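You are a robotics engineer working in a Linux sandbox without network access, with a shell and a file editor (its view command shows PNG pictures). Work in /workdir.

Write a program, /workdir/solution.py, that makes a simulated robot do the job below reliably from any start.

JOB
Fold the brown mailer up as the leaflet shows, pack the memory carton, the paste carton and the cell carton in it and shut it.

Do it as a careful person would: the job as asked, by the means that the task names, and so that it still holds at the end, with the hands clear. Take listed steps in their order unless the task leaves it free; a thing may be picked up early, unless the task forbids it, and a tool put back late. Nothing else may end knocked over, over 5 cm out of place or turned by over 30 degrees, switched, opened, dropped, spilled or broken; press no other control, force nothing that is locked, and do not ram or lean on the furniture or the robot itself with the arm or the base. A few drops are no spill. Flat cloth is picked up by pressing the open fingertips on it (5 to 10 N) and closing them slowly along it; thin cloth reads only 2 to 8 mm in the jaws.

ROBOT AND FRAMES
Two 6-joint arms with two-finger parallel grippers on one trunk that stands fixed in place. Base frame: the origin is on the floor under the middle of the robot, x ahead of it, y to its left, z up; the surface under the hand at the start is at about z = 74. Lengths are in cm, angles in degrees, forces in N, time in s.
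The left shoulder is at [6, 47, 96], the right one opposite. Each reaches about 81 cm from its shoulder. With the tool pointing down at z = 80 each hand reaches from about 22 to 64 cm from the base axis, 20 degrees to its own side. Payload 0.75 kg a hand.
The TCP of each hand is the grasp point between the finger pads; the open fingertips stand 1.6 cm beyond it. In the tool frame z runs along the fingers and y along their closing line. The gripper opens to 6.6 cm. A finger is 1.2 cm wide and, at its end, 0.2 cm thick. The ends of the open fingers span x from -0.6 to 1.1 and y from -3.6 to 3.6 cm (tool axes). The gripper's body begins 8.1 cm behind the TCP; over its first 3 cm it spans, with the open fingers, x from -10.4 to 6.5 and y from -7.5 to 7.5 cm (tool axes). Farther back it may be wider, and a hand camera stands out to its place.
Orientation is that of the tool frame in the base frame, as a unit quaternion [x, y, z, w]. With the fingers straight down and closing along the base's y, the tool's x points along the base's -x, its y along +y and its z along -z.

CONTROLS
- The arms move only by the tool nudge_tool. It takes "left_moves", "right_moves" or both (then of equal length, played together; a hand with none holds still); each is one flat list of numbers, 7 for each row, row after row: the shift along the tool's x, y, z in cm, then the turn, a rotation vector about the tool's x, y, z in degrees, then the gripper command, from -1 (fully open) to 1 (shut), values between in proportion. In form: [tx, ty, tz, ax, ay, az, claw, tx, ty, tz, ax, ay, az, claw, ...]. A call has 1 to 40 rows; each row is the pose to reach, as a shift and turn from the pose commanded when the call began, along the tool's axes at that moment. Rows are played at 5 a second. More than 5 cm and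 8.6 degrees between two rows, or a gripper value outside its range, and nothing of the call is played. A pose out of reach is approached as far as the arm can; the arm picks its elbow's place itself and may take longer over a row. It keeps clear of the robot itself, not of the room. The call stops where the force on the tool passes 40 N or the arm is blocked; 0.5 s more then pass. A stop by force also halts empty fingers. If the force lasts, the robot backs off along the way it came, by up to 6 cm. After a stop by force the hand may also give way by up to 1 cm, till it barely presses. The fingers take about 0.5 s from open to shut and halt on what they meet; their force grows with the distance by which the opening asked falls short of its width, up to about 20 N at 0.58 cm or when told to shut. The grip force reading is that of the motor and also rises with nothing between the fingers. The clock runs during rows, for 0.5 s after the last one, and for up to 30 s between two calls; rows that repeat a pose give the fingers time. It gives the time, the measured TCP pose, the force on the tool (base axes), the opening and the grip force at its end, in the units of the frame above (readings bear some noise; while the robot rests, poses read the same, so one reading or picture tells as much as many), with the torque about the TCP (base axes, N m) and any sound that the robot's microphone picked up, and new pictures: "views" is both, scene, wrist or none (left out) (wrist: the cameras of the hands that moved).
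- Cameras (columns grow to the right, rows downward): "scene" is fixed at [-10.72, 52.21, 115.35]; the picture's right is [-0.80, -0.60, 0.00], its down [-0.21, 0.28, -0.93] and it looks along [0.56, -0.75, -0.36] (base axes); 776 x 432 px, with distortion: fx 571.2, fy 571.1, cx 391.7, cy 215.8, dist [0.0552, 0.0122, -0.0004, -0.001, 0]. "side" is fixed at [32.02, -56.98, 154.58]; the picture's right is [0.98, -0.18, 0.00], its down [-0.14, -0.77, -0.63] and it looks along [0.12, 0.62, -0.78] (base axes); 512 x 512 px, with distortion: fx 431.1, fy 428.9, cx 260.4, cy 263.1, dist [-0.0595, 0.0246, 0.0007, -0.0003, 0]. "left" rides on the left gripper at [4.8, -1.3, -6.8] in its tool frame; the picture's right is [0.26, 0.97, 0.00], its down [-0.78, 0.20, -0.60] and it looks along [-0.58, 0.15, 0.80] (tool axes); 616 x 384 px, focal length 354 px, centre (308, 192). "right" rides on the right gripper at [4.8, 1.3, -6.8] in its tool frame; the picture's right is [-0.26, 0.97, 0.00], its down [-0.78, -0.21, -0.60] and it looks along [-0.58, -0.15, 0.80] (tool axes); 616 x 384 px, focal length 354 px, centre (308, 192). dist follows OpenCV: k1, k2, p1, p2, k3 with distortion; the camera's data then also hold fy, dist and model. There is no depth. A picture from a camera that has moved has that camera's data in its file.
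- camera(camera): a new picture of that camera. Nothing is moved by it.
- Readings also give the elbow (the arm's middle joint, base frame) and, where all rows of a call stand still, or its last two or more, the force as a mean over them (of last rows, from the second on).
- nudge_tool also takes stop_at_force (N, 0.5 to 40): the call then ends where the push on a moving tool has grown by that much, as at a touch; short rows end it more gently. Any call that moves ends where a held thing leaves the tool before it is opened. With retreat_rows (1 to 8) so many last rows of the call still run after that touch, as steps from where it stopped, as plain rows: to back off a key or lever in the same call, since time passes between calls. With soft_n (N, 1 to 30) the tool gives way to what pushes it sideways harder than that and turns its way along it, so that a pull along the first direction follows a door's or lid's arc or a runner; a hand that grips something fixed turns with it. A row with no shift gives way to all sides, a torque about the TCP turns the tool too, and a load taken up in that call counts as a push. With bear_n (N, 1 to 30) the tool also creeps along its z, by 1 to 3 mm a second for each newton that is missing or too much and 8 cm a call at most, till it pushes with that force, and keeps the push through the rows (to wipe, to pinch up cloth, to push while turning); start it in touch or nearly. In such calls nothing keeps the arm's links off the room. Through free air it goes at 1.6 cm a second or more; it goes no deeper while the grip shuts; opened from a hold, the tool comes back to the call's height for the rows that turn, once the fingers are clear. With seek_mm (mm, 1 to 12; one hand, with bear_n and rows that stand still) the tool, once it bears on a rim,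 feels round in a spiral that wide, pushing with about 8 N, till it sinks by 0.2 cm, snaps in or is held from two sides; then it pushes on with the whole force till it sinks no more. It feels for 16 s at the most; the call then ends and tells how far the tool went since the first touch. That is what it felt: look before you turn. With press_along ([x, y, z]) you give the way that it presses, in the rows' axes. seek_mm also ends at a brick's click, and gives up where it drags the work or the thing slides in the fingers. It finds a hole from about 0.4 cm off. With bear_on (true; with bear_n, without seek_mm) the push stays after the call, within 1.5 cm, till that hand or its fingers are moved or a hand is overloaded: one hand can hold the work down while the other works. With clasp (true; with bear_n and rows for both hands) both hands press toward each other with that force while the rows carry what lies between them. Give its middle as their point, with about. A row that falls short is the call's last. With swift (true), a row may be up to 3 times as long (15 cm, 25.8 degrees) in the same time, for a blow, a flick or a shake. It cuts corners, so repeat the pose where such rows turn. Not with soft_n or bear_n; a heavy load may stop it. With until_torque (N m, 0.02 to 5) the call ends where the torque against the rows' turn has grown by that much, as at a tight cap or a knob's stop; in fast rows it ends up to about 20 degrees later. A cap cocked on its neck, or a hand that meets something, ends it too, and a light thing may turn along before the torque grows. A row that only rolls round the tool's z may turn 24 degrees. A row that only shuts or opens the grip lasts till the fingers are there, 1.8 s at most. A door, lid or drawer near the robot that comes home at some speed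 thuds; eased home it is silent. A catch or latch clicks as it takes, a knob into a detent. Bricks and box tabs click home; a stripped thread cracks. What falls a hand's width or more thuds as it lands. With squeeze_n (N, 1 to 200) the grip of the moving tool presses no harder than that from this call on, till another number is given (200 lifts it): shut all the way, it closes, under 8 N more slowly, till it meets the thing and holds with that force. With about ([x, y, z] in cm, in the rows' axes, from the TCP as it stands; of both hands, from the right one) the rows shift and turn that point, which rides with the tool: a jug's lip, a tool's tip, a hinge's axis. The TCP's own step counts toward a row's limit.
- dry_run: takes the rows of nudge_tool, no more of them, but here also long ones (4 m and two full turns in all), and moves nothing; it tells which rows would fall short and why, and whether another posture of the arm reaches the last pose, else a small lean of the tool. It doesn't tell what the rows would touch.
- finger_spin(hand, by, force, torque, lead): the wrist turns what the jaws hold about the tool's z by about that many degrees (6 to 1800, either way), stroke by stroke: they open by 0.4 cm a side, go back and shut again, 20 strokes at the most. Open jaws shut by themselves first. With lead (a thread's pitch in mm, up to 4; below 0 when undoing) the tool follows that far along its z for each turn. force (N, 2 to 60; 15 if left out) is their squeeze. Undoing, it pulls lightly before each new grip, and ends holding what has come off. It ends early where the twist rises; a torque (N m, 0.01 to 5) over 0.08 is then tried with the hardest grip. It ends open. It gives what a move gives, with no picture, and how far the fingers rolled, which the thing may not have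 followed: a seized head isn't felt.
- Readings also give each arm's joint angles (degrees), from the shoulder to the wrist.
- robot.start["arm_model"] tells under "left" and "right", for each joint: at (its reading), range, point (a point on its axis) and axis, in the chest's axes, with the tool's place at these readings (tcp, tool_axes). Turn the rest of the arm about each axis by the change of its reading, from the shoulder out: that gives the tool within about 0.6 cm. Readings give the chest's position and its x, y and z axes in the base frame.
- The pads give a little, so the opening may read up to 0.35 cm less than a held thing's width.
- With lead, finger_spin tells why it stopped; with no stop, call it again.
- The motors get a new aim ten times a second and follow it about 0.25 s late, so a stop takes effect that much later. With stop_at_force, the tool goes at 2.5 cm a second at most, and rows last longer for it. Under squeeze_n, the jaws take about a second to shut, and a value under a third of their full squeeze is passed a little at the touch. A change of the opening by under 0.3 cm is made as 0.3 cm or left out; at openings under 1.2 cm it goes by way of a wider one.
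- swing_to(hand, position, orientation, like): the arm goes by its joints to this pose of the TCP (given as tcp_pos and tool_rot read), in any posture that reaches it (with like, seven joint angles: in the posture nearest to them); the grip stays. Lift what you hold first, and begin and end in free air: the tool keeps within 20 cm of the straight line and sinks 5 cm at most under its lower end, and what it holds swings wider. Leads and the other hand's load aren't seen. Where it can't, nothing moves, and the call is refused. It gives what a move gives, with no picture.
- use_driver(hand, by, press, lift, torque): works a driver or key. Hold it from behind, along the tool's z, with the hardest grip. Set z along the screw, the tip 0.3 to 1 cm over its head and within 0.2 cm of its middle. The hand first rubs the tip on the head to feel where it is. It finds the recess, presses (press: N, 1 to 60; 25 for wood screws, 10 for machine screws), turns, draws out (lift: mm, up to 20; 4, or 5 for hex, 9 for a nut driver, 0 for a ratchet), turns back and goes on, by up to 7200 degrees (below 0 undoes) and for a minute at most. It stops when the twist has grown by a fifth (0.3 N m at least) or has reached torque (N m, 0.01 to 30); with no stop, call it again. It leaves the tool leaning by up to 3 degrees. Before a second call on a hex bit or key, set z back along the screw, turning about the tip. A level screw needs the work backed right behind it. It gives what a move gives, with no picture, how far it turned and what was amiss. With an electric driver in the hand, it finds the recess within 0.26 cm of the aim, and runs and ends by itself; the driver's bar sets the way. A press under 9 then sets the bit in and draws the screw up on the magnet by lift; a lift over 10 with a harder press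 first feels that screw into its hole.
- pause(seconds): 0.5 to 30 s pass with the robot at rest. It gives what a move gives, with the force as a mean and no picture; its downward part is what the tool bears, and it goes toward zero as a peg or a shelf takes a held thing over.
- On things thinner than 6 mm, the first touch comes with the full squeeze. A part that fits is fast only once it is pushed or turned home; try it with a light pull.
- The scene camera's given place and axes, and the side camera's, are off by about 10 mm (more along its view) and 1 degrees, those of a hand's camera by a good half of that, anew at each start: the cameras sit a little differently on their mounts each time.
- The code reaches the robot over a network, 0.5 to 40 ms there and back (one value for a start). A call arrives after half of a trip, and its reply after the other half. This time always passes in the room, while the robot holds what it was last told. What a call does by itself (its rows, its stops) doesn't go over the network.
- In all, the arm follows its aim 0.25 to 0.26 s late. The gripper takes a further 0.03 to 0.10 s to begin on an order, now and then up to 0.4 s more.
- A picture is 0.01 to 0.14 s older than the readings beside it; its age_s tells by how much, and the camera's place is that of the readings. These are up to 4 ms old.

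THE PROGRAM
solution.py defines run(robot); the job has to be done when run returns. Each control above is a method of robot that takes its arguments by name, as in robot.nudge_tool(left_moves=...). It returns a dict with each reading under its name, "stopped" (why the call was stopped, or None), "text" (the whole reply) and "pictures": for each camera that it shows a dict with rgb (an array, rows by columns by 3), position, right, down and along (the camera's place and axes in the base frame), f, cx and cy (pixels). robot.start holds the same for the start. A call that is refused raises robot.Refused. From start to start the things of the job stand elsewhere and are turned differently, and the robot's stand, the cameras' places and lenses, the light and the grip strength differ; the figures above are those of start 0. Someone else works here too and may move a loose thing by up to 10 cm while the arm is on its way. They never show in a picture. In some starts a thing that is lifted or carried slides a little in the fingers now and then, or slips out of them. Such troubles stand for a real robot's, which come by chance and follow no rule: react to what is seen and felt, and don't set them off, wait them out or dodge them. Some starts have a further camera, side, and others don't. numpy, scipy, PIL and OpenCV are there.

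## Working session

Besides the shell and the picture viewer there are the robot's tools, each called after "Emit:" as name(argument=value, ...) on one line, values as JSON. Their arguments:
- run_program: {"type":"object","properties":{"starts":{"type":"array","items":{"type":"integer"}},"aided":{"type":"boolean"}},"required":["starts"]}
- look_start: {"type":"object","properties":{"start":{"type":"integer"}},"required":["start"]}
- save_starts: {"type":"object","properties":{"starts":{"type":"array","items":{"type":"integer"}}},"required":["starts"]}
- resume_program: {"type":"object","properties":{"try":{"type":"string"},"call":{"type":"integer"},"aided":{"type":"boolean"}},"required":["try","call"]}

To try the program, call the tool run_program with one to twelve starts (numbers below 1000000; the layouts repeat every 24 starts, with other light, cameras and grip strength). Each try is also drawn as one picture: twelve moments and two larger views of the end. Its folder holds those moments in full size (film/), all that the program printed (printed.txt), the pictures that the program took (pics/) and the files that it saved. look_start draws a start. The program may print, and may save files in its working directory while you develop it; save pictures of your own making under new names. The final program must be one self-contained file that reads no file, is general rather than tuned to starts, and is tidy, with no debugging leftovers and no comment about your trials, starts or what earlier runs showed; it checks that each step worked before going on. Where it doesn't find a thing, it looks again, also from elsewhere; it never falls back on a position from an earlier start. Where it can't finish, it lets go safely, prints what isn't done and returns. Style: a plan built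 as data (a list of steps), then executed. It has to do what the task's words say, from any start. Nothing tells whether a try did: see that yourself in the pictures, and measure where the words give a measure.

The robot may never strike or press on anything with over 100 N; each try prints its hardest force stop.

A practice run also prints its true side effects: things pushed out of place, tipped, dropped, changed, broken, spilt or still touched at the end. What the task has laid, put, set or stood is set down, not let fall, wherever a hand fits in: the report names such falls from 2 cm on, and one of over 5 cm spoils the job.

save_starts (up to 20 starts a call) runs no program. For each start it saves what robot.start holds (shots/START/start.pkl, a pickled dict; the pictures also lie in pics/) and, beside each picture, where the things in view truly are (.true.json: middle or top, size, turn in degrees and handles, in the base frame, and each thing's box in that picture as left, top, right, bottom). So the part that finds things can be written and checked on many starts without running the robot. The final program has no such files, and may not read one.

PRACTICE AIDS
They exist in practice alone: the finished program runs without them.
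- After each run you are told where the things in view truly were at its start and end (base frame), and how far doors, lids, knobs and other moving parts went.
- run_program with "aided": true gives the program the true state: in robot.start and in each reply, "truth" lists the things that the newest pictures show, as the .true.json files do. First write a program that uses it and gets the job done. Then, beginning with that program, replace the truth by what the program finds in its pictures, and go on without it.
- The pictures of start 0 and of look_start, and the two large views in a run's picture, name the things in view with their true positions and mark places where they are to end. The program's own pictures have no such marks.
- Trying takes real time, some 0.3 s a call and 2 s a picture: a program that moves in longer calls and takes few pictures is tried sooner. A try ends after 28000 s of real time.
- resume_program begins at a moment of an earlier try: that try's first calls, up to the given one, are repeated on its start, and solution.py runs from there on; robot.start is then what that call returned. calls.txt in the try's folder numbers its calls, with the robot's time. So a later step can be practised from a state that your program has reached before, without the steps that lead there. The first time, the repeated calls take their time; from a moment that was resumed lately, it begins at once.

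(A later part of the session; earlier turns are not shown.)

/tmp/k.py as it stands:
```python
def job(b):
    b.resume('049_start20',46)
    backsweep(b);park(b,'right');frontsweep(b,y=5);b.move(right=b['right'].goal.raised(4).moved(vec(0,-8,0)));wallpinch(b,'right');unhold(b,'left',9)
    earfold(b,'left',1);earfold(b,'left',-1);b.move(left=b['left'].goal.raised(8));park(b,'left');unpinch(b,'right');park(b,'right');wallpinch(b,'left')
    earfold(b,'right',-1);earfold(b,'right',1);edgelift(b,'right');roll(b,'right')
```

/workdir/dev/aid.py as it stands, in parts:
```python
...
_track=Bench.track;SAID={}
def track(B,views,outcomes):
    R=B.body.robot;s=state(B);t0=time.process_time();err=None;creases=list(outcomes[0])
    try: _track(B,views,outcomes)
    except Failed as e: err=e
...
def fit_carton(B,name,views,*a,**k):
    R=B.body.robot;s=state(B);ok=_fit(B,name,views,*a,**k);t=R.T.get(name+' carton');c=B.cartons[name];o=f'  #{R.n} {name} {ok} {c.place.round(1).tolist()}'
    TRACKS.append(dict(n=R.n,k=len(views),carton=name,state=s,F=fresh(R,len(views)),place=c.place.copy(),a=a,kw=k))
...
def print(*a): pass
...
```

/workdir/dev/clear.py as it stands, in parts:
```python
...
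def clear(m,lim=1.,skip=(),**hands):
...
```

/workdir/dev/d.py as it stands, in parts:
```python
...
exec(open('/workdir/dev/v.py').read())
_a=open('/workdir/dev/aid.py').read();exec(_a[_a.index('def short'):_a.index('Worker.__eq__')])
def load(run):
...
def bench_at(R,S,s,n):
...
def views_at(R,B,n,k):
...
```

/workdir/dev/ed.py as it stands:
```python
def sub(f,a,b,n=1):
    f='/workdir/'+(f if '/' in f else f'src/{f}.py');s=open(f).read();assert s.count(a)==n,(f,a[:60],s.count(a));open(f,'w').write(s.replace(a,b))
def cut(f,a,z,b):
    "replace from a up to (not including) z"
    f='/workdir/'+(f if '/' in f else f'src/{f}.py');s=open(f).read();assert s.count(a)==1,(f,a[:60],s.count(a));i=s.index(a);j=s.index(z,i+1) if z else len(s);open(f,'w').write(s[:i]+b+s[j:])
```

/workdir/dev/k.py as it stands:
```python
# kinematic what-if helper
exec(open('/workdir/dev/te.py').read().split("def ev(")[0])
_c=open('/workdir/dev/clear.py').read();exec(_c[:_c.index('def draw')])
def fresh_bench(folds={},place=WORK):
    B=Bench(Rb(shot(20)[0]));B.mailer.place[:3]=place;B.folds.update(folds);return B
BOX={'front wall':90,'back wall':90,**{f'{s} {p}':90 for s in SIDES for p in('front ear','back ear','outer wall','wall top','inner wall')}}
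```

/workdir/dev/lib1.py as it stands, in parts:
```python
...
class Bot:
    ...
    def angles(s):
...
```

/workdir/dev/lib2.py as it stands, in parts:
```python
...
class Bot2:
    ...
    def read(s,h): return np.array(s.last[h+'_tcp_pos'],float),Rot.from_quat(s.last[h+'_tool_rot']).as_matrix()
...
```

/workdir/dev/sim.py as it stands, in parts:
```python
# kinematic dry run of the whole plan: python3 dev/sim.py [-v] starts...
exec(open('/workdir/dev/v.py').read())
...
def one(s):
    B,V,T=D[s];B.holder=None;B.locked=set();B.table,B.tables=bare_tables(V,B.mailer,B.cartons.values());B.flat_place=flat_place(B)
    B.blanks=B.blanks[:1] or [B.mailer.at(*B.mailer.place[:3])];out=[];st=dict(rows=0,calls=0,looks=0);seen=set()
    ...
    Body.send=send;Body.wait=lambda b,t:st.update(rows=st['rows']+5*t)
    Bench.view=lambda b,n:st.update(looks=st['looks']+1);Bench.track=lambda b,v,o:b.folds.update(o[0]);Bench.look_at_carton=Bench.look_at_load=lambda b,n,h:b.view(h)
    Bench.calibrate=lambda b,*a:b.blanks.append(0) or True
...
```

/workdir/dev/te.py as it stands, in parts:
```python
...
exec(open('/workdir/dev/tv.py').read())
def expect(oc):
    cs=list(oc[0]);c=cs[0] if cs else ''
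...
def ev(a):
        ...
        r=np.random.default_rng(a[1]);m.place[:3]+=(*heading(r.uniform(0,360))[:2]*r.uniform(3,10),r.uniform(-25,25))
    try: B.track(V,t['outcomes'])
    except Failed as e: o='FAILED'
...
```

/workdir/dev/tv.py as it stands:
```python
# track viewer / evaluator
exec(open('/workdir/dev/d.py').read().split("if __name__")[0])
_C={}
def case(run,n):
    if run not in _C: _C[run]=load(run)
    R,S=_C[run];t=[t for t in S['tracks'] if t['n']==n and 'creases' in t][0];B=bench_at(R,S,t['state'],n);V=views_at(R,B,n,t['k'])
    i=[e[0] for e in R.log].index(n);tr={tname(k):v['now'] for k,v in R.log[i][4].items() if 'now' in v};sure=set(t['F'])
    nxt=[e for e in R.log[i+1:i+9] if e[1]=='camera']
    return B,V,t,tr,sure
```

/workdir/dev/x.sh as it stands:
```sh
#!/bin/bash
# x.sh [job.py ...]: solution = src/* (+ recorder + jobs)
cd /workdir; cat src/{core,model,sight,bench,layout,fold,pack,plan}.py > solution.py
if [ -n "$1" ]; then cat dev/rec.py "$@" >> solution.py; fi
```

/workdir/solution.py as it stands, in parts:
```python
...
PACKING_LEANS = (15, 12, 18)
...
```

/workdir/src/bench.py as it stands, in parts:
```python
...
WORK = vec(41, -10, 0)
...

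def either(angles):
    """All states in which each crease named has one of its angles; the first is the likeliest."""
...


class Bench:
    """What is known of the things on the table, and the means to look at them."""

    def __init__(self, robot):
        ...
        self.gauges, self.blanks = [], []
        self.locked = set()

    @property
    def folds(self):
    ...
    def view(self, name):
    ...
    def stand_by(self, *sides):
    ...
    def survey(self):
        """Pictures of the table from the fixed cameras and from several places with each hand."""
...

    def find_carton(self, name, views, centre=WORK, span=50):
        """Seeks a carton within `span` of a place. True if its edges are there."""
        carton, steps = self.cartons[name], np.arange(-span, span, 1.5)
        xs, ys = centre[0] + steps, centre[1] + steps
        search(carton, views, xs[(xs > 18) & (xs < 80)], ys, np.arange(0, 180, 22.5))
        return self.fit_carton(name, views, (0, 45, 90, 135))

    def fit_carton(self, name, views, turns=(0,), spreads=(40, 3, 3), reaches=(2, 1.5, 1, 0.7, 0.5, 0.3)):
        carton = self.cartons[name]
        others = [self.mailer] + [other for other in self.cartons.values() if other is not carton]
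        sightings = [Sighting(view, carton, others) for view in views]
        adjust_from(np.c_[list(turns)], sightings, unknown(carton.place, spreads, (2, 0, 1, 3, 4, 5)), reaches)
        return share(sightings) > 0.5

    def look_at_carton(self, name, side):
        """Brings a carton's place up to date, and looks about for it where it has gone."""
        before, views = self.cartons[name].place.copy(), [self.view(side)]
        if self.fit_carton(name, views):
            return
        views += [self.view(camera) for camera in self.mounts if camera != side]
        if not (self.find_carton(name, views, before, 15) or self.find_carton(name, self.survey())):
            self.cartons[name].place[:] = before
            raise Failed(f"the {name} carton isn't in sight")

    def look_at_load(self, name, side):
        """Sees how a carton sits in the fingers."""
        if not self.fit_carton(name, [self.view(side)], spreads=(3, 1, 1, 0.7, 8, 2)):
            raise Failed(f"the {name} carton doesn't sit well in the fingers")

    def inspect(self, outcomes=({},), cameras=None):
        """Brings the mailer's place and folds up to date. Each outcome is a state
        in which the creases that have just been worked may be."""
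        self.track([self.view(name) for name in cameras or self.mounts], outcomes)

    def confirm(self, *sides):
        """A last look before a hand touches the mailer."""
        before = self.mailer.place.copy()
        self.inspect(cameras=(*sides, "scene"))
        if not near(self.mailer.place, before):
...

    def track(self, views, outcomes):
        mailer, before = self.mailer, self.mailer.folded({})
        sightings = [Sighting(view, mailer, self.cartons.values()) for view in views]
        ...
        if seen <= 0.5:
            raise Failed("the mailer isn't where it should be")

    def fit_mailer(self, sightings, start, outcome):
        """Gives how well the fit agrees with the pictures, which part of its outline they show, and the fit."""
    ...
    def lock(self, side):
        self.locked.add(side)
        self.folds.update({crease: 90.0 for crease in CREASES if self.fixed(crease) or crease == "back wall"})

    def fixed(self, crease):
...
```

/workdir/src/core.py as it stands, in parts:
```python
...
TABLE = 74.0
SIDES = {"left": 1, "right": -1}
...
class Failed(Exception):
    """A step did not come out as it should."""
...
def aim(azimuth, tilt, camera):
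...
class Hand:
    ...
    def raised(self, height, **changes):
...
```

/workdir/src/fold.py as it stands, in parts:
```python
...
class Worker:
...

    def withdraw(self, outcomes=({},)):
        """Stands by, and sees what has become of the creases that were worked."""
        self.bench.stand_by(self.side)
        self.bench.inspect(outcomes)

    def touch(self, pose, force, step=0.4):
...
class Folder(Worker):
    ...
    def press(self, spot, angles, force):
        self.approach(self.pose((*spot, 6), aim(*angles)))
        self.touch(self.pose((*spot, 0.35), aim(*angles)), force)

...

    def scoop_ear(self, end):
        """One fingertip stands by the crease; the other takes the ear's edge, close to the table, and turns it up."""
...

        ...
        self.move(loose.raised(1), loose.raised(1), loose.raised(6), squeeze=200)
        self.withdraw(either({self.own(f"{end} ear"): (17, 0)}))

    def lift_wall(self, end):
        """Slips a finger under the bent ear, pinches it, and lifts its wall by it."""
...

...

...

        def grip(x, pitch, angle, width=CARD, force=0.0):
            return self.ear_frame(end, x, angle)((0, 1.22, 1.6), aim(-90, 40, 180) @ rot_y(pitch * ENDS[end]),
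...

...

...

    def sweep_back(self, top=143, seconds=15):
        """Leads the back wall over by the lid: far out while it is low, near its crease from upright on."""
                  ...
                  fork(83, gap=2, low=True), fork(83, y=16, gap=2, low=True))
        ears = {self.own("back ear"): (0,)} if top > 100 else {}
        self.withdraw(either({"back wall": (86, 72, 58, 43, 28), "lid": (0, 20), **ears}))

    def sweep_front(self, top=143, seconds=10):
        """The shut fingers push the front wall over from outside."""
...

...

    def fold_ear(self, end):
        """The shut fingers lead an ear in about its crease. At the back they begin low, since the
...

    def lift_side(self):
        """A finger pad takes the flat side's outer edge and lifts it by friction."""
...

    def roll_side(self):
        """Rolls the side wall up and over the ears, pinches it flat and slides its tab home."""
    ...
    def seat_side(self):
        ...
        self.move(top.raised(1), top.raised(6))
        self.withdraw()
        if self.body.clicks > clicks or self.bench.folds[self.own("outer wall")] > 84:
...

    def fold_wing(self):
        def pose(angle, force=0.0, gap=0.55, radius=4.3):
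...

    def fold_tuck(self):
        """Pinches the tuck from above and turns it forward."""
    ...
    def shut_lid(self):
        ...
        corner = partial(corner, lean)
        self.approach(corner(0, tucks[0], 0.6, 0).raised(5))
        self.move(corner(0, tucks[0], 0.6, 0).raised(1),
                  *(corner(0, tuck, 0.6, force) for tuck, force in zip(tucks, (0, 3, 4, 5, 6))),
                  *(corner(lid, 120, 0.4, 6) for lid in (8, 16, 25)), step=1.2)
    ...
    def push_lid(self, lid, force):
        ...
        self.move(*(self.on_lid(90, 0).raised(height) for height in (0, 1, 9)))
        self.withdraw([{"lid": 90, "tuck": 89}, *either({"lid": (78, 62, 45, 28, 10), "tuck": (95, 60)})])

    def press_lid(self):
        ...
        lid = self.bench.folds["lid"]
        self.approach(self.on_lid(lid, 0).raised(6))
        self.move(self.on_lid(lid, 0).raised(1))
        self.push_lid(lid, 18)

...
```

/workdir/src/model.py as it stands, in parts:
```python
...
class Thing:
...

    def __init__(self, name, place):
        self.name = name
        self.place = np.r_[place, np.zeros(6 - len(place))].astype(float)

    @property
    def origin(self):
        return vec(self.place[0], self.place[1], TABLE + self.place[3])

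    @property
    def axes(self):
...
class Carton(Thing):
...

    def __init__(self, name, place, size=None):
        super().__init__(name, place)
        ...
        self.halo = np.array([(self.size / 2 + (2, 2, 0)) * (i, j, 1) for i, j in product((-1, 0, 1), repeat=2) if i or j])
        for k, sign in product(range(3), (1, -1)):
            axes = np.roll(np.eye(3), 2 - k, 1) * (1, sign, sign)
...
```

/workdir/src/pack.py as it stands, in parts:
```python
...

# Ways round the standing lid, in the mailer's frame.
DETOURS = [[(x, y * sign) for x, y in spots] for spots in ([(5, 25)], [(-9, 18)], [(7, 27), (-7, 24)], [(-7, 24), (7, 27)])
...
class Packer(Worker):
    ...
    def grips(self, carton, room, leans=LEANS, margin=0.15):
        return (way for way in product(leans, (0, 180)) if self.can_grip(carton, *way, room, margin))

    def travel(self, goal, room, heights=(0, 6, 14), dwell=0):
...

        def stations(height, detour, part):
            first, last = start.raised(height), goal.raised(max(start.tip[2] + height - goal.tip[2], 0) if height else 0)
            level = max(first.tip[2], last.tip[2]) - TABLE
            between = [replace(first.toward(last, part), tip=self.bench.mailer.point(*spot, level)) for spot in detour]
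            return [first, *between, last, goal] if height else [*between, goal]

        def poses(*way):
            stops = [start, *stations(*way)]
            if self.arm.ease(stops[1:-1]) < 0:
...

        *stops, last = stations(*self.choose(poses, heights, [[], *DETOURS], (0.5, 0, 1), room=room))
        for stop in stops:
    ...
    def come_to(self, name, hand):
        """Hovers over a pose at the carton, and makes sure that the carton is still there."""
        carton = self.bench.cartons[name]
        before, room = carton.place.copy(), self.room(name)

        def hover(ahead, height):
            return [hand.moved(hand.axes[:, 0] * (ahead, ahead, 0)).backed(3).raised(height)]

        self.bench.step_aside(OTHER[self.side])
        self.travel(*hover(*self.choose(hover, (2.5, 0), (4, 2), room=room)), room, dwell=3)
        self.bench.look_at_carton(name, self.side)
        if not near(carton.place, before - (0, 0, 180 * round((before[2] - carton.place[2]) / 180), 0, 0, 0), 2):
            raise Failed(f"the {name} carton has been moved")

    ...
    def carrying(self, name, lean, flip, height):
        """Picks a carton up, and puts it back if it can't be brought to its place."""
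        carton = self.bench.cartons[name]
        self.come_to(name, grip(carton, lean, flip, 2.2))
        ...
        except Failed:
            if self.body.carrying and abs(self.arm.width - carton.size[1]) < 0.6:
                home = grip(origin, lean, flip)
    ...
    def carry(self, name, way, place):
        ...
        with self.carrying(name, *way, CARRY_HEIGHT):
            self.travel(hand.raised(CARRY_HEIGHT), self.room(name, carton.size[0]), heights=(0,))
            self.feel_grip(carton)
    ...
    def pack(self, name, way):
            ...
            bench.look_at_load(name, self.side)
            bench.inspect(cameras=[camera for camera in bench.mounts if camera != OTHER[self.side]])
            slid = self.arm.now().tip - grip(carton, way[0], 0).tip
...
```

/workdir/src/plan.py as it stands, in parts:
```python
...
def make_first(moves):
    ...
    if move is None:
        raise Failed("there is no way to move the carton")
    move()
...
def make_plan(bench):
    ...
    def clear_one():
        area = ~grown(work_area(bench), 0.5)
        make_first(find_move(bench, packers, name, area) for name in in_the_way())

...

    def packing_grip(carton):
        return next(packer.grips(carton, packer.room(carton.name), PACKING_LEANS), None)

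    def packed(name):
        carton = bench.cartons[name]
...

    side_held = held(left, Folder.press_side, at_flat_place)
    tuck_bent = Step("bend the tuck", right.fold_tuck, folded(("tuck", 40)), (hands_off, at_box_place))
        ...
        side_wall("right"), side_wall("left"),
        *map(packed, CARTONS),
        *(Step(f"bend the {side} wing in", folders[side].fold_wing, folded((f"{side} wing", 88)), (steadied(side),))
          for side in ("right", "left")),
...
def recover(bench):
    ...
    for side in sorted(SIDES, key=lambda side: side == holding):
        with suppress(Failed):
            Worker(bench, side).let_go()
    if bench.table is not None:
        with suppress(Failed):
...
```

View /tmp/m.png

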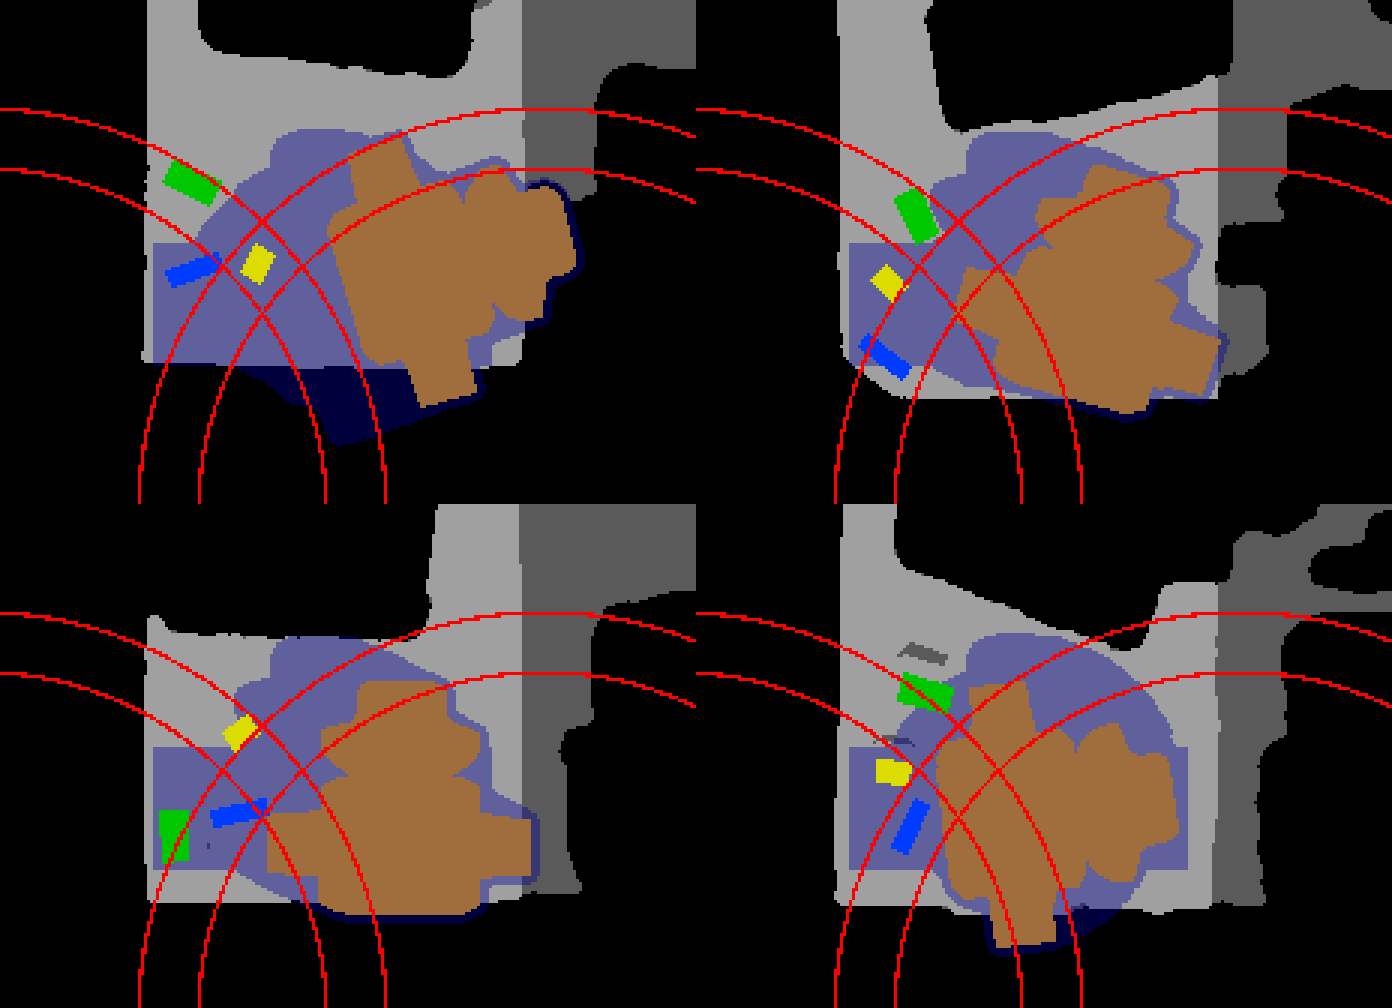

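```bash
cd /workdir && cat > /tmp/e.py <<'E'
exec(open('/workdir/dev/ed.py').read())
import re
cut('plan',"    def packed(name):","    side_held =",'''    def fetching(name):
        room = packer.room(name)
        return find_move(bench, packers, name, within_reach("right", 68),
                         lambda moved: any(packer.grips(moved, room, PACKING_LEANS, 0.5)))

    def fetch(name):
        """Brings a carton nearer to the packing hand; where it is hemmed in, another one first."""
        make_first(fetching(other) for other in sorted(CARTONS, key=lambda other: other != name)
                   if not (in_box(bench, other) or packing_grip(other)))

    def packed(name):
        at_hand = Step(f"bring the {name} carton to hand", partial(fetch, name), partial(packing_grip, name), tries=8)
        return Step(f"pack the {name} carton", lambda: packer.pack(name, packing_grip(name)),
                    partial(in_box, bench, name), (hands_off, at_box_place, at_hand), 6)

''')
sub('plan',"    def packing_grip(carton):\n        return next(packer.grips(carton, packer.room(carton.name), PACKING_LEANS), None)",
"    def packing_grip(name):\n        return next(packer.grips(bench.cartons[name], packer.room(name), PACKING_LEANS), None)")
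sub('plan','''        with suppress(Failed):
            bench.inspect()
''','''        with suppress(Failed):
            bench.seek_mailer()
''')
cut('bench',"    def inspect(self","    def confirm(",'''    def inspect(self, cameras=None):
        """Brings the mailer's place and folds up to date."""
        self.track([self.view(name) for name in cameras or self.mounts])

    def seek_mailer(self):
        try:
            self.inspect()
        except Failed:
            self.track(self.survey())

''')
sub('bench',"self.inspect(cameras=(*sides, \"scene\"))","self.inspect((*sides, \"scene\"))")
sub('bench',"    def track(self, views, outcomes):\n        mailer, before = self.mailer, self.mailer.folded({})",
'''    def track(self, views):
        """Fits the mailer to the pictures, from each of the states in which the last stroke may have left it."""
        mailer, before, outcomes = self.mailer, self.mailer.folded({}), self.outcomes''')
sub('bench','''            raise Failed("the mailer isn't where it should be")
''','''            raise Failed("the mailer isn't where it should be")
        self.outcomes = [{}]
''')
sub('bench',"        self.locked = set()\n","        self.locked, self.outcomes = set(), [{}]\n")
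sub('bench',"        self.locked.add(side)\n","        self.locked.add(side)\n        self.outcomes = [{}]\n")
sub('pack',"bench.inspect(cameras=[camera","bench.inspect([camera",2)
# ops declare their outcomes right after the approach
s=open('/workdir/src/fold.py').read()
s=s.replace('''    def withdraw(self, outcomes=({},)):
        """Stands by, and sees what has become of the creases that were worked."""
        self.bench.stand_by(self.side)
        self.bench.inspect(outcomes)
''','''    def expect(self, angles):
        """Names the creases about to be worked, each with the angles at which it may end; the likeliest first."""
        self.bench.outcomes = [dict(zip(angles, choice)) for choice in product(*angles.values())]

    def withdraw(self):
        self.bench.stand_by(self.side)
        self.bench.inspect()
''')
def shift(s,name,new=None):
    i=s.index(f'    def {name}(');j=s.index('\n\n    def ',s.index('self.withdraw(',i)) if name!='x' else 0
    b=s[i:j];k=b.index('self.withdraw(');arg=b[k+len('self.withdraw(either('):-2]
    b=b[:k]+'self.withdraw()';a=b.index('\n',b.index('self.approach('))
    return s[:i]+b[:a]+'\n        '+(new or f'self.expect({arg})')+b[a:]+s[j:]
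s=s.replace('''        ears = {self.own("back ear"): (0,)} if top > 100 else {}\n''','')
for n in('scoop_ear','lift_wall','sweep_front','fold_ear','lift_side','fold_wing','fold_tuck'): s=shift(s,n)
s=shift(s,'sweep_back','''self.expect({"back wall": (86, 72, 58, 43, 28), "lid": (0, 20), **({self.own("back ear"): (0,)} if top > 100 else {})})''')
s=shift(s,'roll_side','''self.bench.outcomes = [dict(zip(creases, angles)) for angles in (
            (90, 85, 95), (70, 60, 70), (47, 53, 44), (40, 25, 20), (25, 5, 10))]''')
s=s.replace('''        self.withdraw([{"lid": 90, "tuck": 89}, *either({"lid": (78, 62, 45, 28, 10), "tuck": (95, 60)})])''','        self.withdraw()')
s=s.replace('''        self.approach(corner(0, tucks[0], 0.6, 0).raised(5))\n''','''        self.approach(corner(0, tucks[0], 0.6, 0).raised(5))\n        self.expect({"lid": (90, 78, 62, 45, 28, 10), "tuck": (92, 60)})\n''')
s=s.replace('''        self.approach(self.on_lid(lid, 0).raised(6))\n''','''        self.approach(self.on_lid(lid, 0).raised(6))\n        self.expect({"lid": (90, lid)})\n''')
open('/workdir/src/fold.py','w').write(s)
cut('bench',"def either(","class Bench:","")
# carton attitudes
cut('model',"    def __init__(self, name, place, size=None):","        for k, sign in product(range(3)",'''    def __init__(self, name, place):
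        super().__init__(name, place)
        self.shape(CARTONS[name])

    def shape(self, size):
        """Takes the length, width and height that it has as it lies."""
        self.size, self.faces, self.sides = size, {}, {}
        self.halo = np.array([(size / 2 + (2, 2, 0)) * (i, j, 1) for i, j in product((-1, 0, 1), repeat=2) if i or j])
''')
cut('bench',"    def find_carton(","    def look_at_load(",'''    def find_carton(self, name, views, centre=WORK, span=50):
        """Seeks a carton, lying flat or on its side, within `span` of a place. True if its edges are there."""
        carton, steps, fits = self.cartons[name], np.arange(-span, span, 1.5), []
        xs, ys = centre[0] + steps, centre[1] + steps
        carton.shape(CARTONS[name])
        search(carton, views, xs[(xs > 18) & (xs < 80)], ys, np.arange(0, 180, 22.5))
        for size, doubt in ((CARTONS[name], 0), (CARTONS[name][[0, 2, 1]], 0.1)):
            carton.shape(size)
            fits.append((self.fit_carton(name, views, (0, 45, 90, 135)) - doubt, carton.place.copy(), size))
        seen, carton.place[:], size = max(fits, key=lambda fit: fit[0])
        carton.shape(size)
        return seen > 0.5

    def fit_carton(self, name, views, turns=(0,), spreads=(40, 3, 3), reaches=(2, 1.5, 1, 0.7, 0.5, 0.3)):
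        """Fits a carton to the pictures, and gives the part of its outline that they show."""
        carton = self.cartons[name]
        others = [self.mailer] + [other for other in self.cartons.values() if other is not carton]
        sightings = [Sighting(view, carton, others) for view in views]
        adjust_from(np.c_[list(turns)], sightings, unknown(carton.place, spreads, (2, 0, 1, 3, 4, 5)), reaches)
        return share(sightings)

    def look_at_carton(self, name, side):
        """Brings a carton's place up to date, and looks about for it where it isn't plainly there."""
        carton, views = self.cartons[name], [self.view(side)]
        before = carton.place.copy()
        if self.fit_carton(name, views) > 0.7:
            return
        views += [self.view(camera) for camera in self.mounts if camera != side]
        if not (self.find_carton(name, views, before, 15) or self.find_carton(name, self.survey())):
            carton.place[:] = before
            raise Failed(f"the {name} carton isn't in sight")

''')
sub('bench',"if not self.fit_carton(name, [self.view(side)], spreads=(3, 1, 1, 0.7, 8, 2)):","if self.fit_carton(name, [self.view(side)], spreads=(3, 1, 1, 0.7, 8, 2)) < 0.5:")
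sub('dev/aid.py',"def track(B,views,outcomes):\n    R=B.body.robot;","def track(B,views):\n    outcomes=B.outcomes;R=B.body.robot;")
sub('dev/aid.py',"_track(B,views,outcomes)","_track(B,views)")
sub('dev/aid.py',"{name} {ok} ","{name}{\"\" if c.size[1]>c.size[2] else \"/side\"} {ok:.2f} ")
sub('dev/te.py',"B.track(V,t['outcomes'])","B.outcomes=t['outcomes'];B.track(V)")
sub('dev/te.py',"def expect(","def either(a): return [dict(zip(a,c)) for c in product(*a.values())]\ndef expect(")
sub('dev/sim.py',"Bench.track=lambda b,v,o:b.folds.update(o[0])","Bench.track=lambda b,v:(b.folds.update(b.outcomes[0]),b.__dict__.update(outcomes=[{}]))")
sub('dev/sim.py',"B.locked=set();","B.locked=set();B.outcomes=[{}];")
E
python3 /tmp/e.py && grep -n "expect\|withdraw\|outcomes" src/fold.py; export OMP_NUM_THREADS=1; python3 dev/sim.py 10 5; grep -h -E "(memory|paste|cell) (True|False)" runs/066_start{9,0}/log.txt | head -0
cat > /tmp/a.py <<'E'
exec(open('/workdir/dev/te.py').read().split("def ev(")[0])
for run in('066_start9','066_start0','066_start22'):
    R,S=load(run);o=[]
    for t in S['tracks']:
        if 'carton' in t and t['k']==1:
            B=bench_at(R,S,t['state'],t['n']);V=views_at(R,B,t['n'],1);o.append(f"{t['n']}{t['carton'][0]}:{B.fit_carton(t['carton'],V,*t['a'],**t['kw']):.2f}")
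    print(run,*o)
E
python3 /tmp/a.py
```

```text
32:    def expect(self, angles):
34:        self.bench.outcomes = [dict(zip(angles, choice)) for choice in product(*angles.values())]
36:    def withdraw(self):
146:        self.expect({self.own(f"{end} ear"): (17, 0)})
152:        self.withdraw()
174:        self.expect({f"{end} wall": (27, 14, 0), self.own(f"{end} ear"): (24, 5)})
183:        self.withdraw()
202:        self.expect({"back wall": (86, 72, 58, 43, 28), "lid": (0, 20), **({self.own("back ear"): (0,)} if top > 100 else {})})
209:        self.withdraw()
221:        self.expect({"front wall": (84, 65, 46, 28), self.own("front ear"): (0,)})
227:        self.withdraw()
246:        self.expect({self.own(f"{end} ear"): (92, 65, 35, 5), f"{end} wall": (70, 85) if back else (88,)})
252:        self.withdraw()
265:        self.expect({self.own("outer wall"): (32, 16, 0)})
270:        self.withdraw()
294:        self.bench.outcomes = [dict(zip(creases, angles)) for angles in (
310:        self.withdraw()
319:        self.withdraw()
330:        self.expect({self.own("wing"): (98, 75, 50, 25, 0)})
335:        self.withdraw()
347:        self.expect({"tuck": (55, 30, 5), "lid": (0, 15)})
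355:        self.withdraw()
370:        self.expect({"lid": (90, 78, 62, 45, 28, 10), "tuck": (92, 60)})
387:        self.withdraw()
393:        self.expect({"lid": (90, lid)})
10 [ 41. -10.] 632s 255c 162p cpu37 lcarry:p(15,180)>[41,6,28] rcarry:p(25,0)>[68,-28,48] lcarry:c(15,180)>[54,15,71] rcarry:p(25,0)>[66,-28,48] lcarry:c(15,180)>[40,8,211] lslide:m30>[53,12,62] FAILED pack the memory carton Trouble with 'bring the memory carton to hand': there is no way to move the carton.
5 [ 41. -10.] 838s 335c 195p cpu34 lslide:m30>[54,14,74] lcarry:m(15,180)>[56,15,94] lcarry:p(15,0)>[28,9,97] lcarry:c(15,0)>[41,8,24] rcarry:c(25,0)>[28,-34,84] lcarry:m(15,180)>[38,8,74] rpack:m(15,0) rpack:p(15,0) rpack:c(15,0) 
066_start9 26m:0.98 36m:0.97 41p:0.97 51p:0.97 56c:0.97 66c:0.96 426m:0.97 434m:0.95 447m:0.95 455p:0.96 462p:0.90 475p:0.95 493c:0.97 505c:0.96 511c:0.95 517c:0.91 530c:0.92
066_start0 26m:0.97 37m:0.97 42p:0.97 52p:0.97 57p:0.96 68p:0.96 73c:0.96 80c:0.91 85c:0.96 95c:0.96 460m:0.97 472m:0.97 478m:0.97 485m:0.94 498m:0.95 505p:0.97 514p:0.93 527p:0.96 532c:0.02 545c:0.97 556c:0.96 562c:0.96 569c:0.94 582c:0.87
066_start22 26m:0.97 39m:0.07 52m:0.96 59m:0.89 64m:0.97 75m:0.97 80p:0.96 90p:0.95 95p:0.96 105p:0.96
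```

```bash
cd /workdir && cat > /tmp/e.py <<'E'
exec(open('/workdir/dev/ed.py').read())
cut('plan',"    def packing_grip(name):","    side_held =",'''    def unpacked():
        return [name for name in CARTONS if not in_box(bench, name)]

    def packing_move(name):
        """The move that packs a carton or brings it nearer to the packing hand, if there is one."""
        grips = partial(packer.grips, room=packer.room(name), leans=PACKING_LEANS)
        for way in grips(bench.cartons[name]):
            return partial(packer.pack, name, way)
        return find_move(bench, packers, name, within_reach("right", 68), lambda moved: any(grips(moved, margin=0.5)))

''')
sub('plan',"        *map(packed, CARTONS),\n",'''        Step("pack the cartons", lambda: make_first(map(packing_move, unpacked())), lambda: not unpacked(),
             (hands_off, at_box_place), 20),
''')
sub('plan',"        make_first(find_move(bench, packers, name, area) for name in in_the_way())",
'''        far = [name for name, carton in bench.cartons.items()
               if not any(any(hand.grips(carton, hand.room(name))) for hand in packers)]
        make_first(find_move(bench, packers, name, area) for name in far + in_the_way())''')
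sub('plan','"there is no way to move the carton"','"there is no way to move a carton"')
E
python3 /tmp/e.py; export OMP_NUM_THREADS=1; dev/x.sh dev/aid.py; timeout 570 python3 dev/sim.py | cut -c1-330
```

```text
r0 [ 37.5 -10. ] 895s 359c 203p cpu34 lslide:c30>[48,3,1] lcarry:m(15,180)>[54,12,81] lcarry:p(15,0)>[32,9,49] rcarry:p(15,0)>[64,-26,69] lcarry:c(25,0)>[64,16,-59] lcarry:m(15,180)>[38,8,81] rpack:m(15,0) rpack:p(15,0) lcarry:c(25,0)>[40,8,21] rpack:c(18,0) 
1 [ 41. -10.] 770s 320c 215p cpu35 rslide:m30>[35,9,108] lslide:c30>[58,14,95] rcarry:m(25,0)>[54,-38,88] lcarry:p(15,0)>[38,8,37] rcarry:p(15,0)>[40,-40,-3] [lift_wall carton right 0.4] [fold_ear carton right 0.6] [<genexpr>/<genexpr>/sweep_back carton right 0.6] rpack:m(15,0) rpack:p(15,0) lcarry:c(15,180)>[40,8,215] rpack:c(1
2 [ 41. -10.] 834s 331c 188p cpu32 lcarry:m(15,0)>[56,15,0] rcarry:p(15,0)>[66,-30,44] lcarry:c(25,180)>[54,8,185] [fold_ear carton left 0.3] lcarry:m(15,0)>[38,8,20] rpack:m(15,0) rpack:p(15,0) lslide:c30>[54,9,185] lcarry:c(15,180)>[38,8,205] rpack:c(15,180) 
r3 [ 38.5 -11. ] 878s 366c 217p cpu37 lslide:p30>[54,14,45] lcarry:m(15,0)>[35,22,171] lcarry:p(15,0)>[56,16,45] lcarry:c(15,0)>[46,21,3] [fold_ear carton left 0.4] lcarry:m(15,0)>[32,10,211] rpack:m(15,180) lcarry:p(15,0)>[38,8,25] rpack:p(15,0) lcarry:c(15,0)>[38,9,43] rpack:c(15,0) 
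4 [ 41. -10.] 671s 277c 203p cpu36 rslide:c40>[53,-6,69] lcarry:m(15,180)>[54,10,95] lcarry:p(15,180)>[28,9,92] rcarry:c(15,0)>[62,-39,69] [fold_ear carton left 0.5] lcarry:m(15,180)>[38,8,215] rpack:m(15,180) rpack:m(15,180) rpack:m(15,180) rpack:m(15,180) rpack:m(15,180) rpack:m(15,180) rpack:m(15,180) rpack:m(15,180) rpack:m(
5 [ 41. -10.] 825s 332c 195p cpu32 lslide:m30>[54,14,74] lslide:c30>[46,10,84] lcarry:m(15,180)>[56,15,94] lcarry:p(15,0)>[28,9,97] rcarry:c(45,0)>[65,-32,44] lcarry:m(15,180)>[38,8,74] rpack:m(15,0) rpack:p(15,0) rpack:c(15,0) 
6 [ 37. -10.] 753s 326c 216p cpu30 lcarry:m(15,0)>[40,22,157] lcarry:c(15,180)>[54,16,95] lcarry:m(15,0)>[35,9,197] rpack:m(15,180) lslide:p30>[41,9,21] lcarry:p(15,0)>[38,8,21] rpack:p(15,0) lcarry:c(15,180)>[41,8,215] rpack:c(18,180) rpack:c(18,180) rpack:c(18,180) rpack:c(18,180) rpack:c(18,180) rpack:c(18,180) rpack:c(18,180
7 [ 35.5 -14. ] 792s 307c 201p cpu23 rcarry:m(15,0)>[53,-50,178] rcarry:p(15,0)>[66,-39,52] rcarry:c(15,0)>[66,-48,35] rpack:m(15,0) rpack:p(15,0) rpack:c(15,0) 
8 [ 38. -10.] 756s 320c 218p cpu30 lcarry:m(15,0)>[38,22,6] lcarry:p(15,180)>[54,16,103] lcarry:m(15,0)>[32,10,46] rpack:m(15,0) lcarry:p(15,180)>[38,8,43] rpack:p(15,0) lcarry:c(25,0)>[38,9,37] rpack:c(15,0) rpack:c(15,0) rpack:c(15,0) rpack:c(15,0) rpack:c(15,0) rpack:c(15,0) rpack:c(15,0) rpack:c(15,0) rpack:c(15,0) rpack:c(1
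9 [ 41. -10.] 799s 311c 190p cpu23 rcarry:m(8,180)>[30,-42,129] rcarry:p(35,0)>[54,-46,59] lcarry:c(15,180)>[54,10,88] [fold_ear carton right 0.3] rpack:m(15,0) rpack:p(15,0) lcarry:c(15,180)>[40,8,208] rpack:c(15,180) 
10 [ 41. -10.] 961s 386c 207p cpu36 lcarry:p(15,180)>[41,6,28] lslide:m30>[53,12,62] lcarry:m(15,180)>[56,14,122] rcarry:p(25,0)>[68,-28,48] lcarry:c(15,180)>[46,0,171] rcarry:c(25,180)>[71,-36,171] [fold_ear carton left 0.6] lcarry:m(15,180)>[38,8,202] rpack:m(15,180) rcarry:p(25,0)>[66,-28,48] rpack:p(15,0) rcarry:c(25,180)>[7
11 [ 39. -10.] 811s 313c 208p cpu24 rcarry:m(15,0)>[29,-44,178] rcarry:p(15,0)>[36,-51,81] rcarry:c(15,0)>[66,-42,-46] rpack:m(15,0) rpack:p(15,0) rpack:c(15,0) 
12 [ 41. -10.] 653s 267c 201p cpu25 lcarry:m(15,0)>[62,18,-7] lcarry:p(35,180)>[58,8,172] lcarry:c(15,0)>[28,8,96] lcarry:m(15,0)>[38,8,33] rpack:m(15,0) rpack:m(15,0) rpack:m(15,0) rpack:m(15,0) rpack:m(15,0) rpack:m(15,0) rpack:m(15,0) rpack:m(15,0) rpack:m(15,0) rpack:m(15,0) rpack:m(15,0) rpack:m(15,0) rpack:m(15,0) rpack:m(
13 [ 38. -10.] 898s 355c 207p cpu29 lcarry:m(25,180)>[24,18,51] rcarry:p(35,0)>[70,-22,49] lcarry:c(45,180)>[62,3,130] lcarry:m(15,180)>[28,12,91] rpack:m(15,0) rcarry:p(35,0)>[65,-24,49] rpack:p(15,0) lcarry:c(45,180)>[40,6,190] rpack:c(15,180) 
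14 [ 41. -10.] 861s 333c 188p cpu28 lslide:m30>[53,9,24] lcarry:m(15,0)>[56,10,4] rcarry:p(25,0)>[68,-28,52] rcarry:c(45,0)>[60,-39,24] lcarry:m(15,0)>[38,8,24] rpack:m(15,0) rcarry:p(25,0)>[66,-28,52] rpack:p(15,0) rpack:c(15,0) 
r15 [ 41. -10.] 834s 326c 199p cpu33 lslide:m40>[52,3,167] lcarry:m(25,180)>[47,0,87] rcarry:m(15,0)>[59,-48,-13] rcarry:p(15,0)>[32,-50,163] rcarry:c(15,0)>[42,-52,144] rpack:m(15,0) rpack:p(15,0) rpack:c(15,0) 
16 [ 41. -10.] 726s 307c 217p cpu33 lcarry:p(15,0)>[29,20,77] [fold_ear carton left 0.5] lcarry:m(15,0)>[35,9,94] rpack:m(15,0) lcarry:p(15,0)>[29,12,97] rpack:p(15,0) lcarry:c(15,180)>[40,8,214] rpack:c(15,180) rpack:c(15,180) rpack:c(15,180) rpack:c(15,180) rpack:c(15,180) rpack:c(15,180) rpack:c(15,180) rpack:c(15,180) rpack:
17 [ 41. -10.] 795s 307c 184p cpu25 lcarry:m(15,180)>[59,16,186] lcarry:p(15,180)>[28,10,87] rcarry:c(15,0)>[56,-38,45] [fold_ear carton right 0.5] lcarry:m(15,180)>[38,8,206] rpack:m(15,180) rpack:p(15,0) rpack:c(15,0) 
18 [ 38.5 -11. ] 872s 345c 219p cpu31 rslide:c30>[52,-8,105] rcarry:m(15,0)>[65,-32,65] rcarry:p(25,0)>[64,-40,-10] rcarry:c(15,0)>[59,-46,245] rpack:m(15,0) rcarry:p(0,0)>[62,-39,-10] rpack:p(15,0) rpack:c(15,0) 
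19 [ 37. -12.] 870s 349c 219p cpu27 lcarry:m(15,180)>[56,9,116] lcarry:p(15,0)>[59,18,3] rcarry:c(15,0)>[59,-42,48] lcarry:m(15,180)>[38,8,76] rpack:m(15,0) lcarry:p(15,0)>[38,8,23] rpack:p(15,0) rpack:c(15,0) 
20 [ 41. -10.] 814s 321c 186p cpu22 lcarry:m(15,0)>[42,22,9] lcarry:c(15,180)>[54,9,107] lcarry:m(15,0)>[35,9,29] rpack:m(15,0) lcarry:p(45,180)>[40,6,190] rpack:p(15,180) lcarry:c(15,180)>[40,8,207] rpack:c(18,180) 
r21 [ 36.5 -11. ] 1251s 555c 246p cpu47 rcarry:m(15,180)>[28,-48,-33] lcarry:p(35,180)>[59,4,161] rcarry:c(45,0)>[60,-42,23] rpack:m(15,180) lcarry:p(35,180)>[38,6,181] [recover/let_go carton left 0.0] lcarry:p(35,180)>[38,6,181] lcarry:p(35,180)>[38,6,181] lcarry:p(35,180)>[38,6,181] lcarry:p(35,180)>[38,6,181] lcarry:p(35,180)
22 [ 41. -10.] 867s 338c 206p cpu31 lcarry:m(25,0)>[47,0,8] rcarry:m(15,0)>[64,-40,68] lcarry:p(15,180)>[42,4,189] rcarry:p(25,180)>[36,-46,149] rpack:m(15,0) rpack:p(15,0) lcarry:c(15,0)>[38,8,23] rpack:c(15,0) 
23 [ 35.5 -10. ] 821s 323c 203p cpu27 rcarry:m(15,180)>[59,-36,90] lcarry:p(25,180)>[59,8,169] rcarry:c(25,0)>[65,-44,56] rpack:m(15,0) lcarry:p(25,180)>[40,6,189] rpack:p(15,180) rpack:c(15,0) 
```

```bash
cd /workdir && export OMP_NUM_THREADS=1; sed -i "s/    return f\"{s} {B.flat_place/    out=list(dict.fromkeys(out))\n    return f\"{s} {B.flat_place/" dev/sim.py; timeout 570 python3 dev/sim.py 4 6 8 12 16 r21 | sed 's/.*\(.\{260\}\)$/\1/'
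```

```text
-6,69] lcarry:m(15,180)>[54,10,95] lcarry:p(15,180)>[28,9,92] rcarry:c(15,0)>[62,-39,69] [fold_ear carton left 0.5] lcarry:m(15,180)>[38,8,215] rpack:m(15,180) FAILED pack the cartons Trouble with 'pack the cartons': the right arm can't reach [37.5  7.1 81.2].
0)>[54,16,95] lcarry:m(15,0)>[35,9,197] rpack:m(15,180) lslide:p30>[41,9,21] lcarry:p(15,0)>[38,8,21] rpack:p(15,0) lcarry:c(15,180)>[41,8,215] rpack:c(18,180) FAILED pack the cartons Trouble with 'pack the cartons': the right arm can't reach [40.4  7.1 81.2].
>[38,22,6] lcarry:p(15,180)>[54,16,103] lcarry:m(15,0)>[32,10,46] rpack:m(15,0) lcarry:p(15,180)>[38,8,43] rpack:p(15,0) lcarry:c(25,0)>[38,9,37] rpack:c(15,0) FAILED pack the cartons Trouble with 'pack the cartons': the right arm can't reach [37.5  8.6 81.2].
12 [ 41. -10.] 653s 267c 201p cpu44 lcarry:m(15,0)>[62,18,-7] lcarry:p(35,180)>[58,8,172] lcarry:c(15,0)>[28,8,96] lcarry:m(15,0)>[38,8,33] rpack:m(15,0) FAILED pack the cartons Trouble with 'pack the cartons': the right arm can't reach [37.5  7.2 81.2].
29,20,77] [fold_ear carton left 0.5] lcarry:m(15,0)>[35,9,94] rpack:m(15,0) lcarry:p(15,0)>[29,12,97] rpack:p(15,0) lcarry:c(15,180)>[40,8,214] rpack:c(15,180) FAILED pack the cartons Trouble with 'pack the cartons': the right arm can't reach [39.   7.2 81.2].
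carry:m(15,180)>[28,-48,-33] lcarry:p(35,180)>[59,4,161] rcarry:c(45,0)>[60,-42,23] rpack:m(15,180) lcarry:p(35,180)>[38,6,181] [recover/let_go carton left 0.0] FAILED pack the cartons Trouble with 'pack the cartons': the left arm can't reach [38.4  6.  77.6].
```

```bash
cd /workdir && cat > /tmp/a.py <<'E'
exec(open('/workdir/dev/k.py').read())
B=fresh_bench(BOX);P=Packer(B,'right')
for n in CARTONS: B.cartons[n].place[:3]=(70,30,0)
B.cartons['memory'].place[:3]=(38,7.5,33)
Body.send=lambda b,plan,opt:[b[h].__dict__.update(command=(t,a),read=(t,a),goal=g,width=g.width) for h,(t,a,g) in plan[-1].items()]
B.stand_by(*SIDES);Bench.look_at_carton=lambda *a:0
_ch=Body.choose
def choose(b,side,poses,*choices,room=None):
    if len(choices)==3:
        for v in product(*choices):
            H=poses(*v);e=b[side].ease(H)
            if e>-9: print(v,round(e,2),round(room(H),2),len(H))
    return _ch(b,side,poses,*choices,room=room)
Body.choose=choose
print(P.arm.joints(P.arm.goal),P.arm.joints(grip(B.cartons['memory'],15,0,2.2)))
P.come_to('memory',grip(B.cartons['memory'],15,0,2.2))
E
python3 /tmp/a.py 2>&1 | tail -40
```

```text
[ 11.32   1.07 118.02  30.89  61.52 -43.83] [  62.1    63.5    43.85   -8.38   59.74 -147.49]
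(0, [], 0.5) 0.96 -0.2 15
(0, [], 0) 0.96 -0.2 15
(0, [], 1) 0.96 -0.2 15
(0, [(5, -25)], 0.5) 0.96 -0.2 23
(0, [(5, -25)], 0) 0.96 -0.2 18
(0, [(5, -25)], 1) 0.57 -0.2 73
(0, [(-9, 18)], 0.5) -0.18 3.13 3
(0, [(-9, 18)], 0) 0.96 -0.2 34
(0, [(-9, 18)], 1) 0.96 -0.2 19
(0, [(-9, -18)], 0.5) 0.96 -0.2 20
(0, [(-9, -18)], 0) 0.96 -0.2 18
(0, [(-9, -18)], 1) -0.13 3.13 3
(0, [(7, -27), (-7, -24)], 0.5) 0.96 -0.2 28
(0, [(7, -27), (-7, -24)], 0) 0.96 -0.2 24
(0, [(7, -27), (-7, -24)], 1) 0.16 -0.2 79
(0, [(-7, -24), (7, -27)], 0.5) 0.96 -0.2 28
(0, [(-7, -24), (7, -27)], 0) 0.96 -0.2 22
(0, [(-7, -24), (7, -27)], 1) 0.16 -0.2 79
Traceback (most recent call last):
  File "/tmp/a.py", line 16, in <module>
    P.come_to('memory',grip(B.cartons['memory'],15,0,2.2))
    ~~~~~~~~~^^^^^^^^^^^^^^^^^^^^^^^^^^^^^^^^^^^^^^^^^^^^^
  File "pack", line 71, in come_to
  File "pack", line 57, in travel
  File "fold", line 21, in choose
  File "/tmp/a.py", line 13, in choose
    return _ch(b,side,poses,*choices,room=room)
  File "core", line 348, in choose
Unreachable: the right arm can't reach [37.5  7.2 81.2]
```

```bash
cd /workdir && cat > /tmp/e.py <<'E'
exec(open('/workdir/dev/ed.py').read())
cut('pack',"# Ways round the standing lid","def grip(",'''# Ways past the standing lid: places in the mailer's frame, each with a least height.
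DETOURS = [[(-3, 0, 11)], [(-6, 0, 16)]] + [
    [(x, y * sign, 0) for x, y in spots] for sign in SIDES.values()
    for spots in ([(5, 25)], [(-9, 18)], [(-3, 19)], [(7, 27), (-7, 24)], [(-7, 24), (7, 27)])]


''')
cut('pack',"        def stations(height, detour, part):","        def poses(*way):",'''        def stations(height, detour, part):
            first, last = start.raised(height), goal.raised(max(start.tip[2] + height - goal.tip[2], 0) if height else 0)
            level, mailer = max(first.tip[2], last.tip[2]) - TABLE, self.bench.mailer
            axes = mailer.axes @ aim(0, 15, 0) if part is None else first.toward(last, part).axes
            between = [replace(goal, tip=mailer.point(x, y, max(z, level)), axes=axes) for x, y, z in detour]
            return [first, *between, last, goal] if height else [*between, goal]

''')
sub('pack',"(0.5, 0, 1), room=room","(0.5, None, 0, 1), room=room")
sub('pack',"self.room(name, carton.size[0]), heights=(0,))","self.room(name, carton.size[0]), heights=(0, 5))")
sub('pack',"        return (way for way in product(leans, (0, 180)) if self.can_grip(carton, *way, room, margin))",
'''        return (way for way in product(leans, (0, 180))
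                if (self.side, carton.name, *way) not in self.bench.barred and self.can_grip(carton, *way, room, margin))''')
cut('pack',"        carton = self.bench.cartons[name]\n        self.come_to(name, grip(carton, lean, flip, 2.2))","            if self.body.carrying and",'''        carton = self.bench.cartons[name]
        try:
            self.come_to(name, grip(carton, lean, flip, 2.2))
            origin = carton.at(*carton.place)
            self.pick(carton, lean, flip, height)
            yield
            self.bench.barred.clear()
        except Failed as trouble:
            if isinstance(trouble, Unreachable):
                self.bench.barred.add((self.side, name, lean, flip))
''')
sub('pack','''"""Picks a carton up, and puts it back if it can't be brought to its place."""''','''"""Picks a carton up, and puts it back if it can't be brought to its place.
        A grip with which there was no way is not tried again."""''')
sub('bench',"self.locked, self.outcomes = set(), [{}]","self.locked, self.barred, self.outcomes = set(), set(), [{}]")
sub('dev/sim.py',"B.locked=set();","B.locked=set();B.barred=set();")
E
python3 /tmp/e.py; export OMP_NUM_THREADS=1; timeout 570 python3 dev/sim.py 4 6 8 12 16 r21 20 13 | sed 's/.*\(cpu[0-9]*\).*\(.\{150\}\)$/\1 \2/'
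```

```text
cpu34 rry:p(15,180)>[28,9,92] rcarry:c(15,0)>[62,-39,69] [fold_ear carton left 0.5] lcarry:m(15,180)>[38,8,215] rpack:m(15,180) rpack:p(15,0) rpack:c(15,0) 
cpu35 95] lcarry:m(15,0)>[35,9,197] rpack:m(15,180) lslide:p30>[41,9,21] lcarry:p(15,0)>[38,8,21] rpack:p(15,0) lcarry:c(15,180)>[41,8,215] rpack:c(18,180) 
cpu37  lcarry:p(15,180)>[54,16,103] lcarry:m(15,0)>[32,10,46] rpack:m(15,0) lcarry:p(15,180)>[38,8,43] rpack:p(15,0) lcarry:c(25,0)>[38,9,37] rpack:c(15,0) 
cpu37 lcarry:p(35,180)>[58,8,172] lcarry:c(15,0)>[28,8,96] lcarry:m(15,0)>[38,8,33] rpack:m(15,0) lcarry:p(25,180)>[40,6,192] rpack:p(15,180) rpack:c(15,0) 
cpu35 [fold_ear carton left 0.5] lcarry:m(15,0)>[35,9,94] rpack:m(15,0) lcarry:p(15,0)>[29,12,97] rpack:p(15,0) lcarry:c(15,180)>[40,8,214] rpack:c(15,180) 
cpu37 15,180)>[28,-48,-33] lcarry:p(35,180)>[59,4,161] rcarry:c(45,0)>[60,-42,23] rpack:m(15,180) lcarry:p(35,180)>[38,6,181] rpack:p(15,180) rpack:c(15,0) 
cpu35 y:c(15,180)>[54,9,107] lcarry:m(15,0)>[35,9,29] rpack:m(15,0) lcarry:p(45,180)>[40,6,190] rpack:p(15,180) lcarry:c(15,180)>[40,8,207] rpack:c(18,180) 
cpu43 y:c(45,180)>[62,3,130] lcarry:m(15,180)>[28,12,91] rpack:m(15,0) rcarry:p(35,0)>[65,-24,49] rpack:p(15,0) lcarry:c(45,180)>[40,6,190] rpack:c(15,180) 
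```

```bash
cd /workdir && dev/x.sh dev/aid.py && python3 -c "import ast;ast.parse(open('solution.py').read())"
```

```text
(no output)
```

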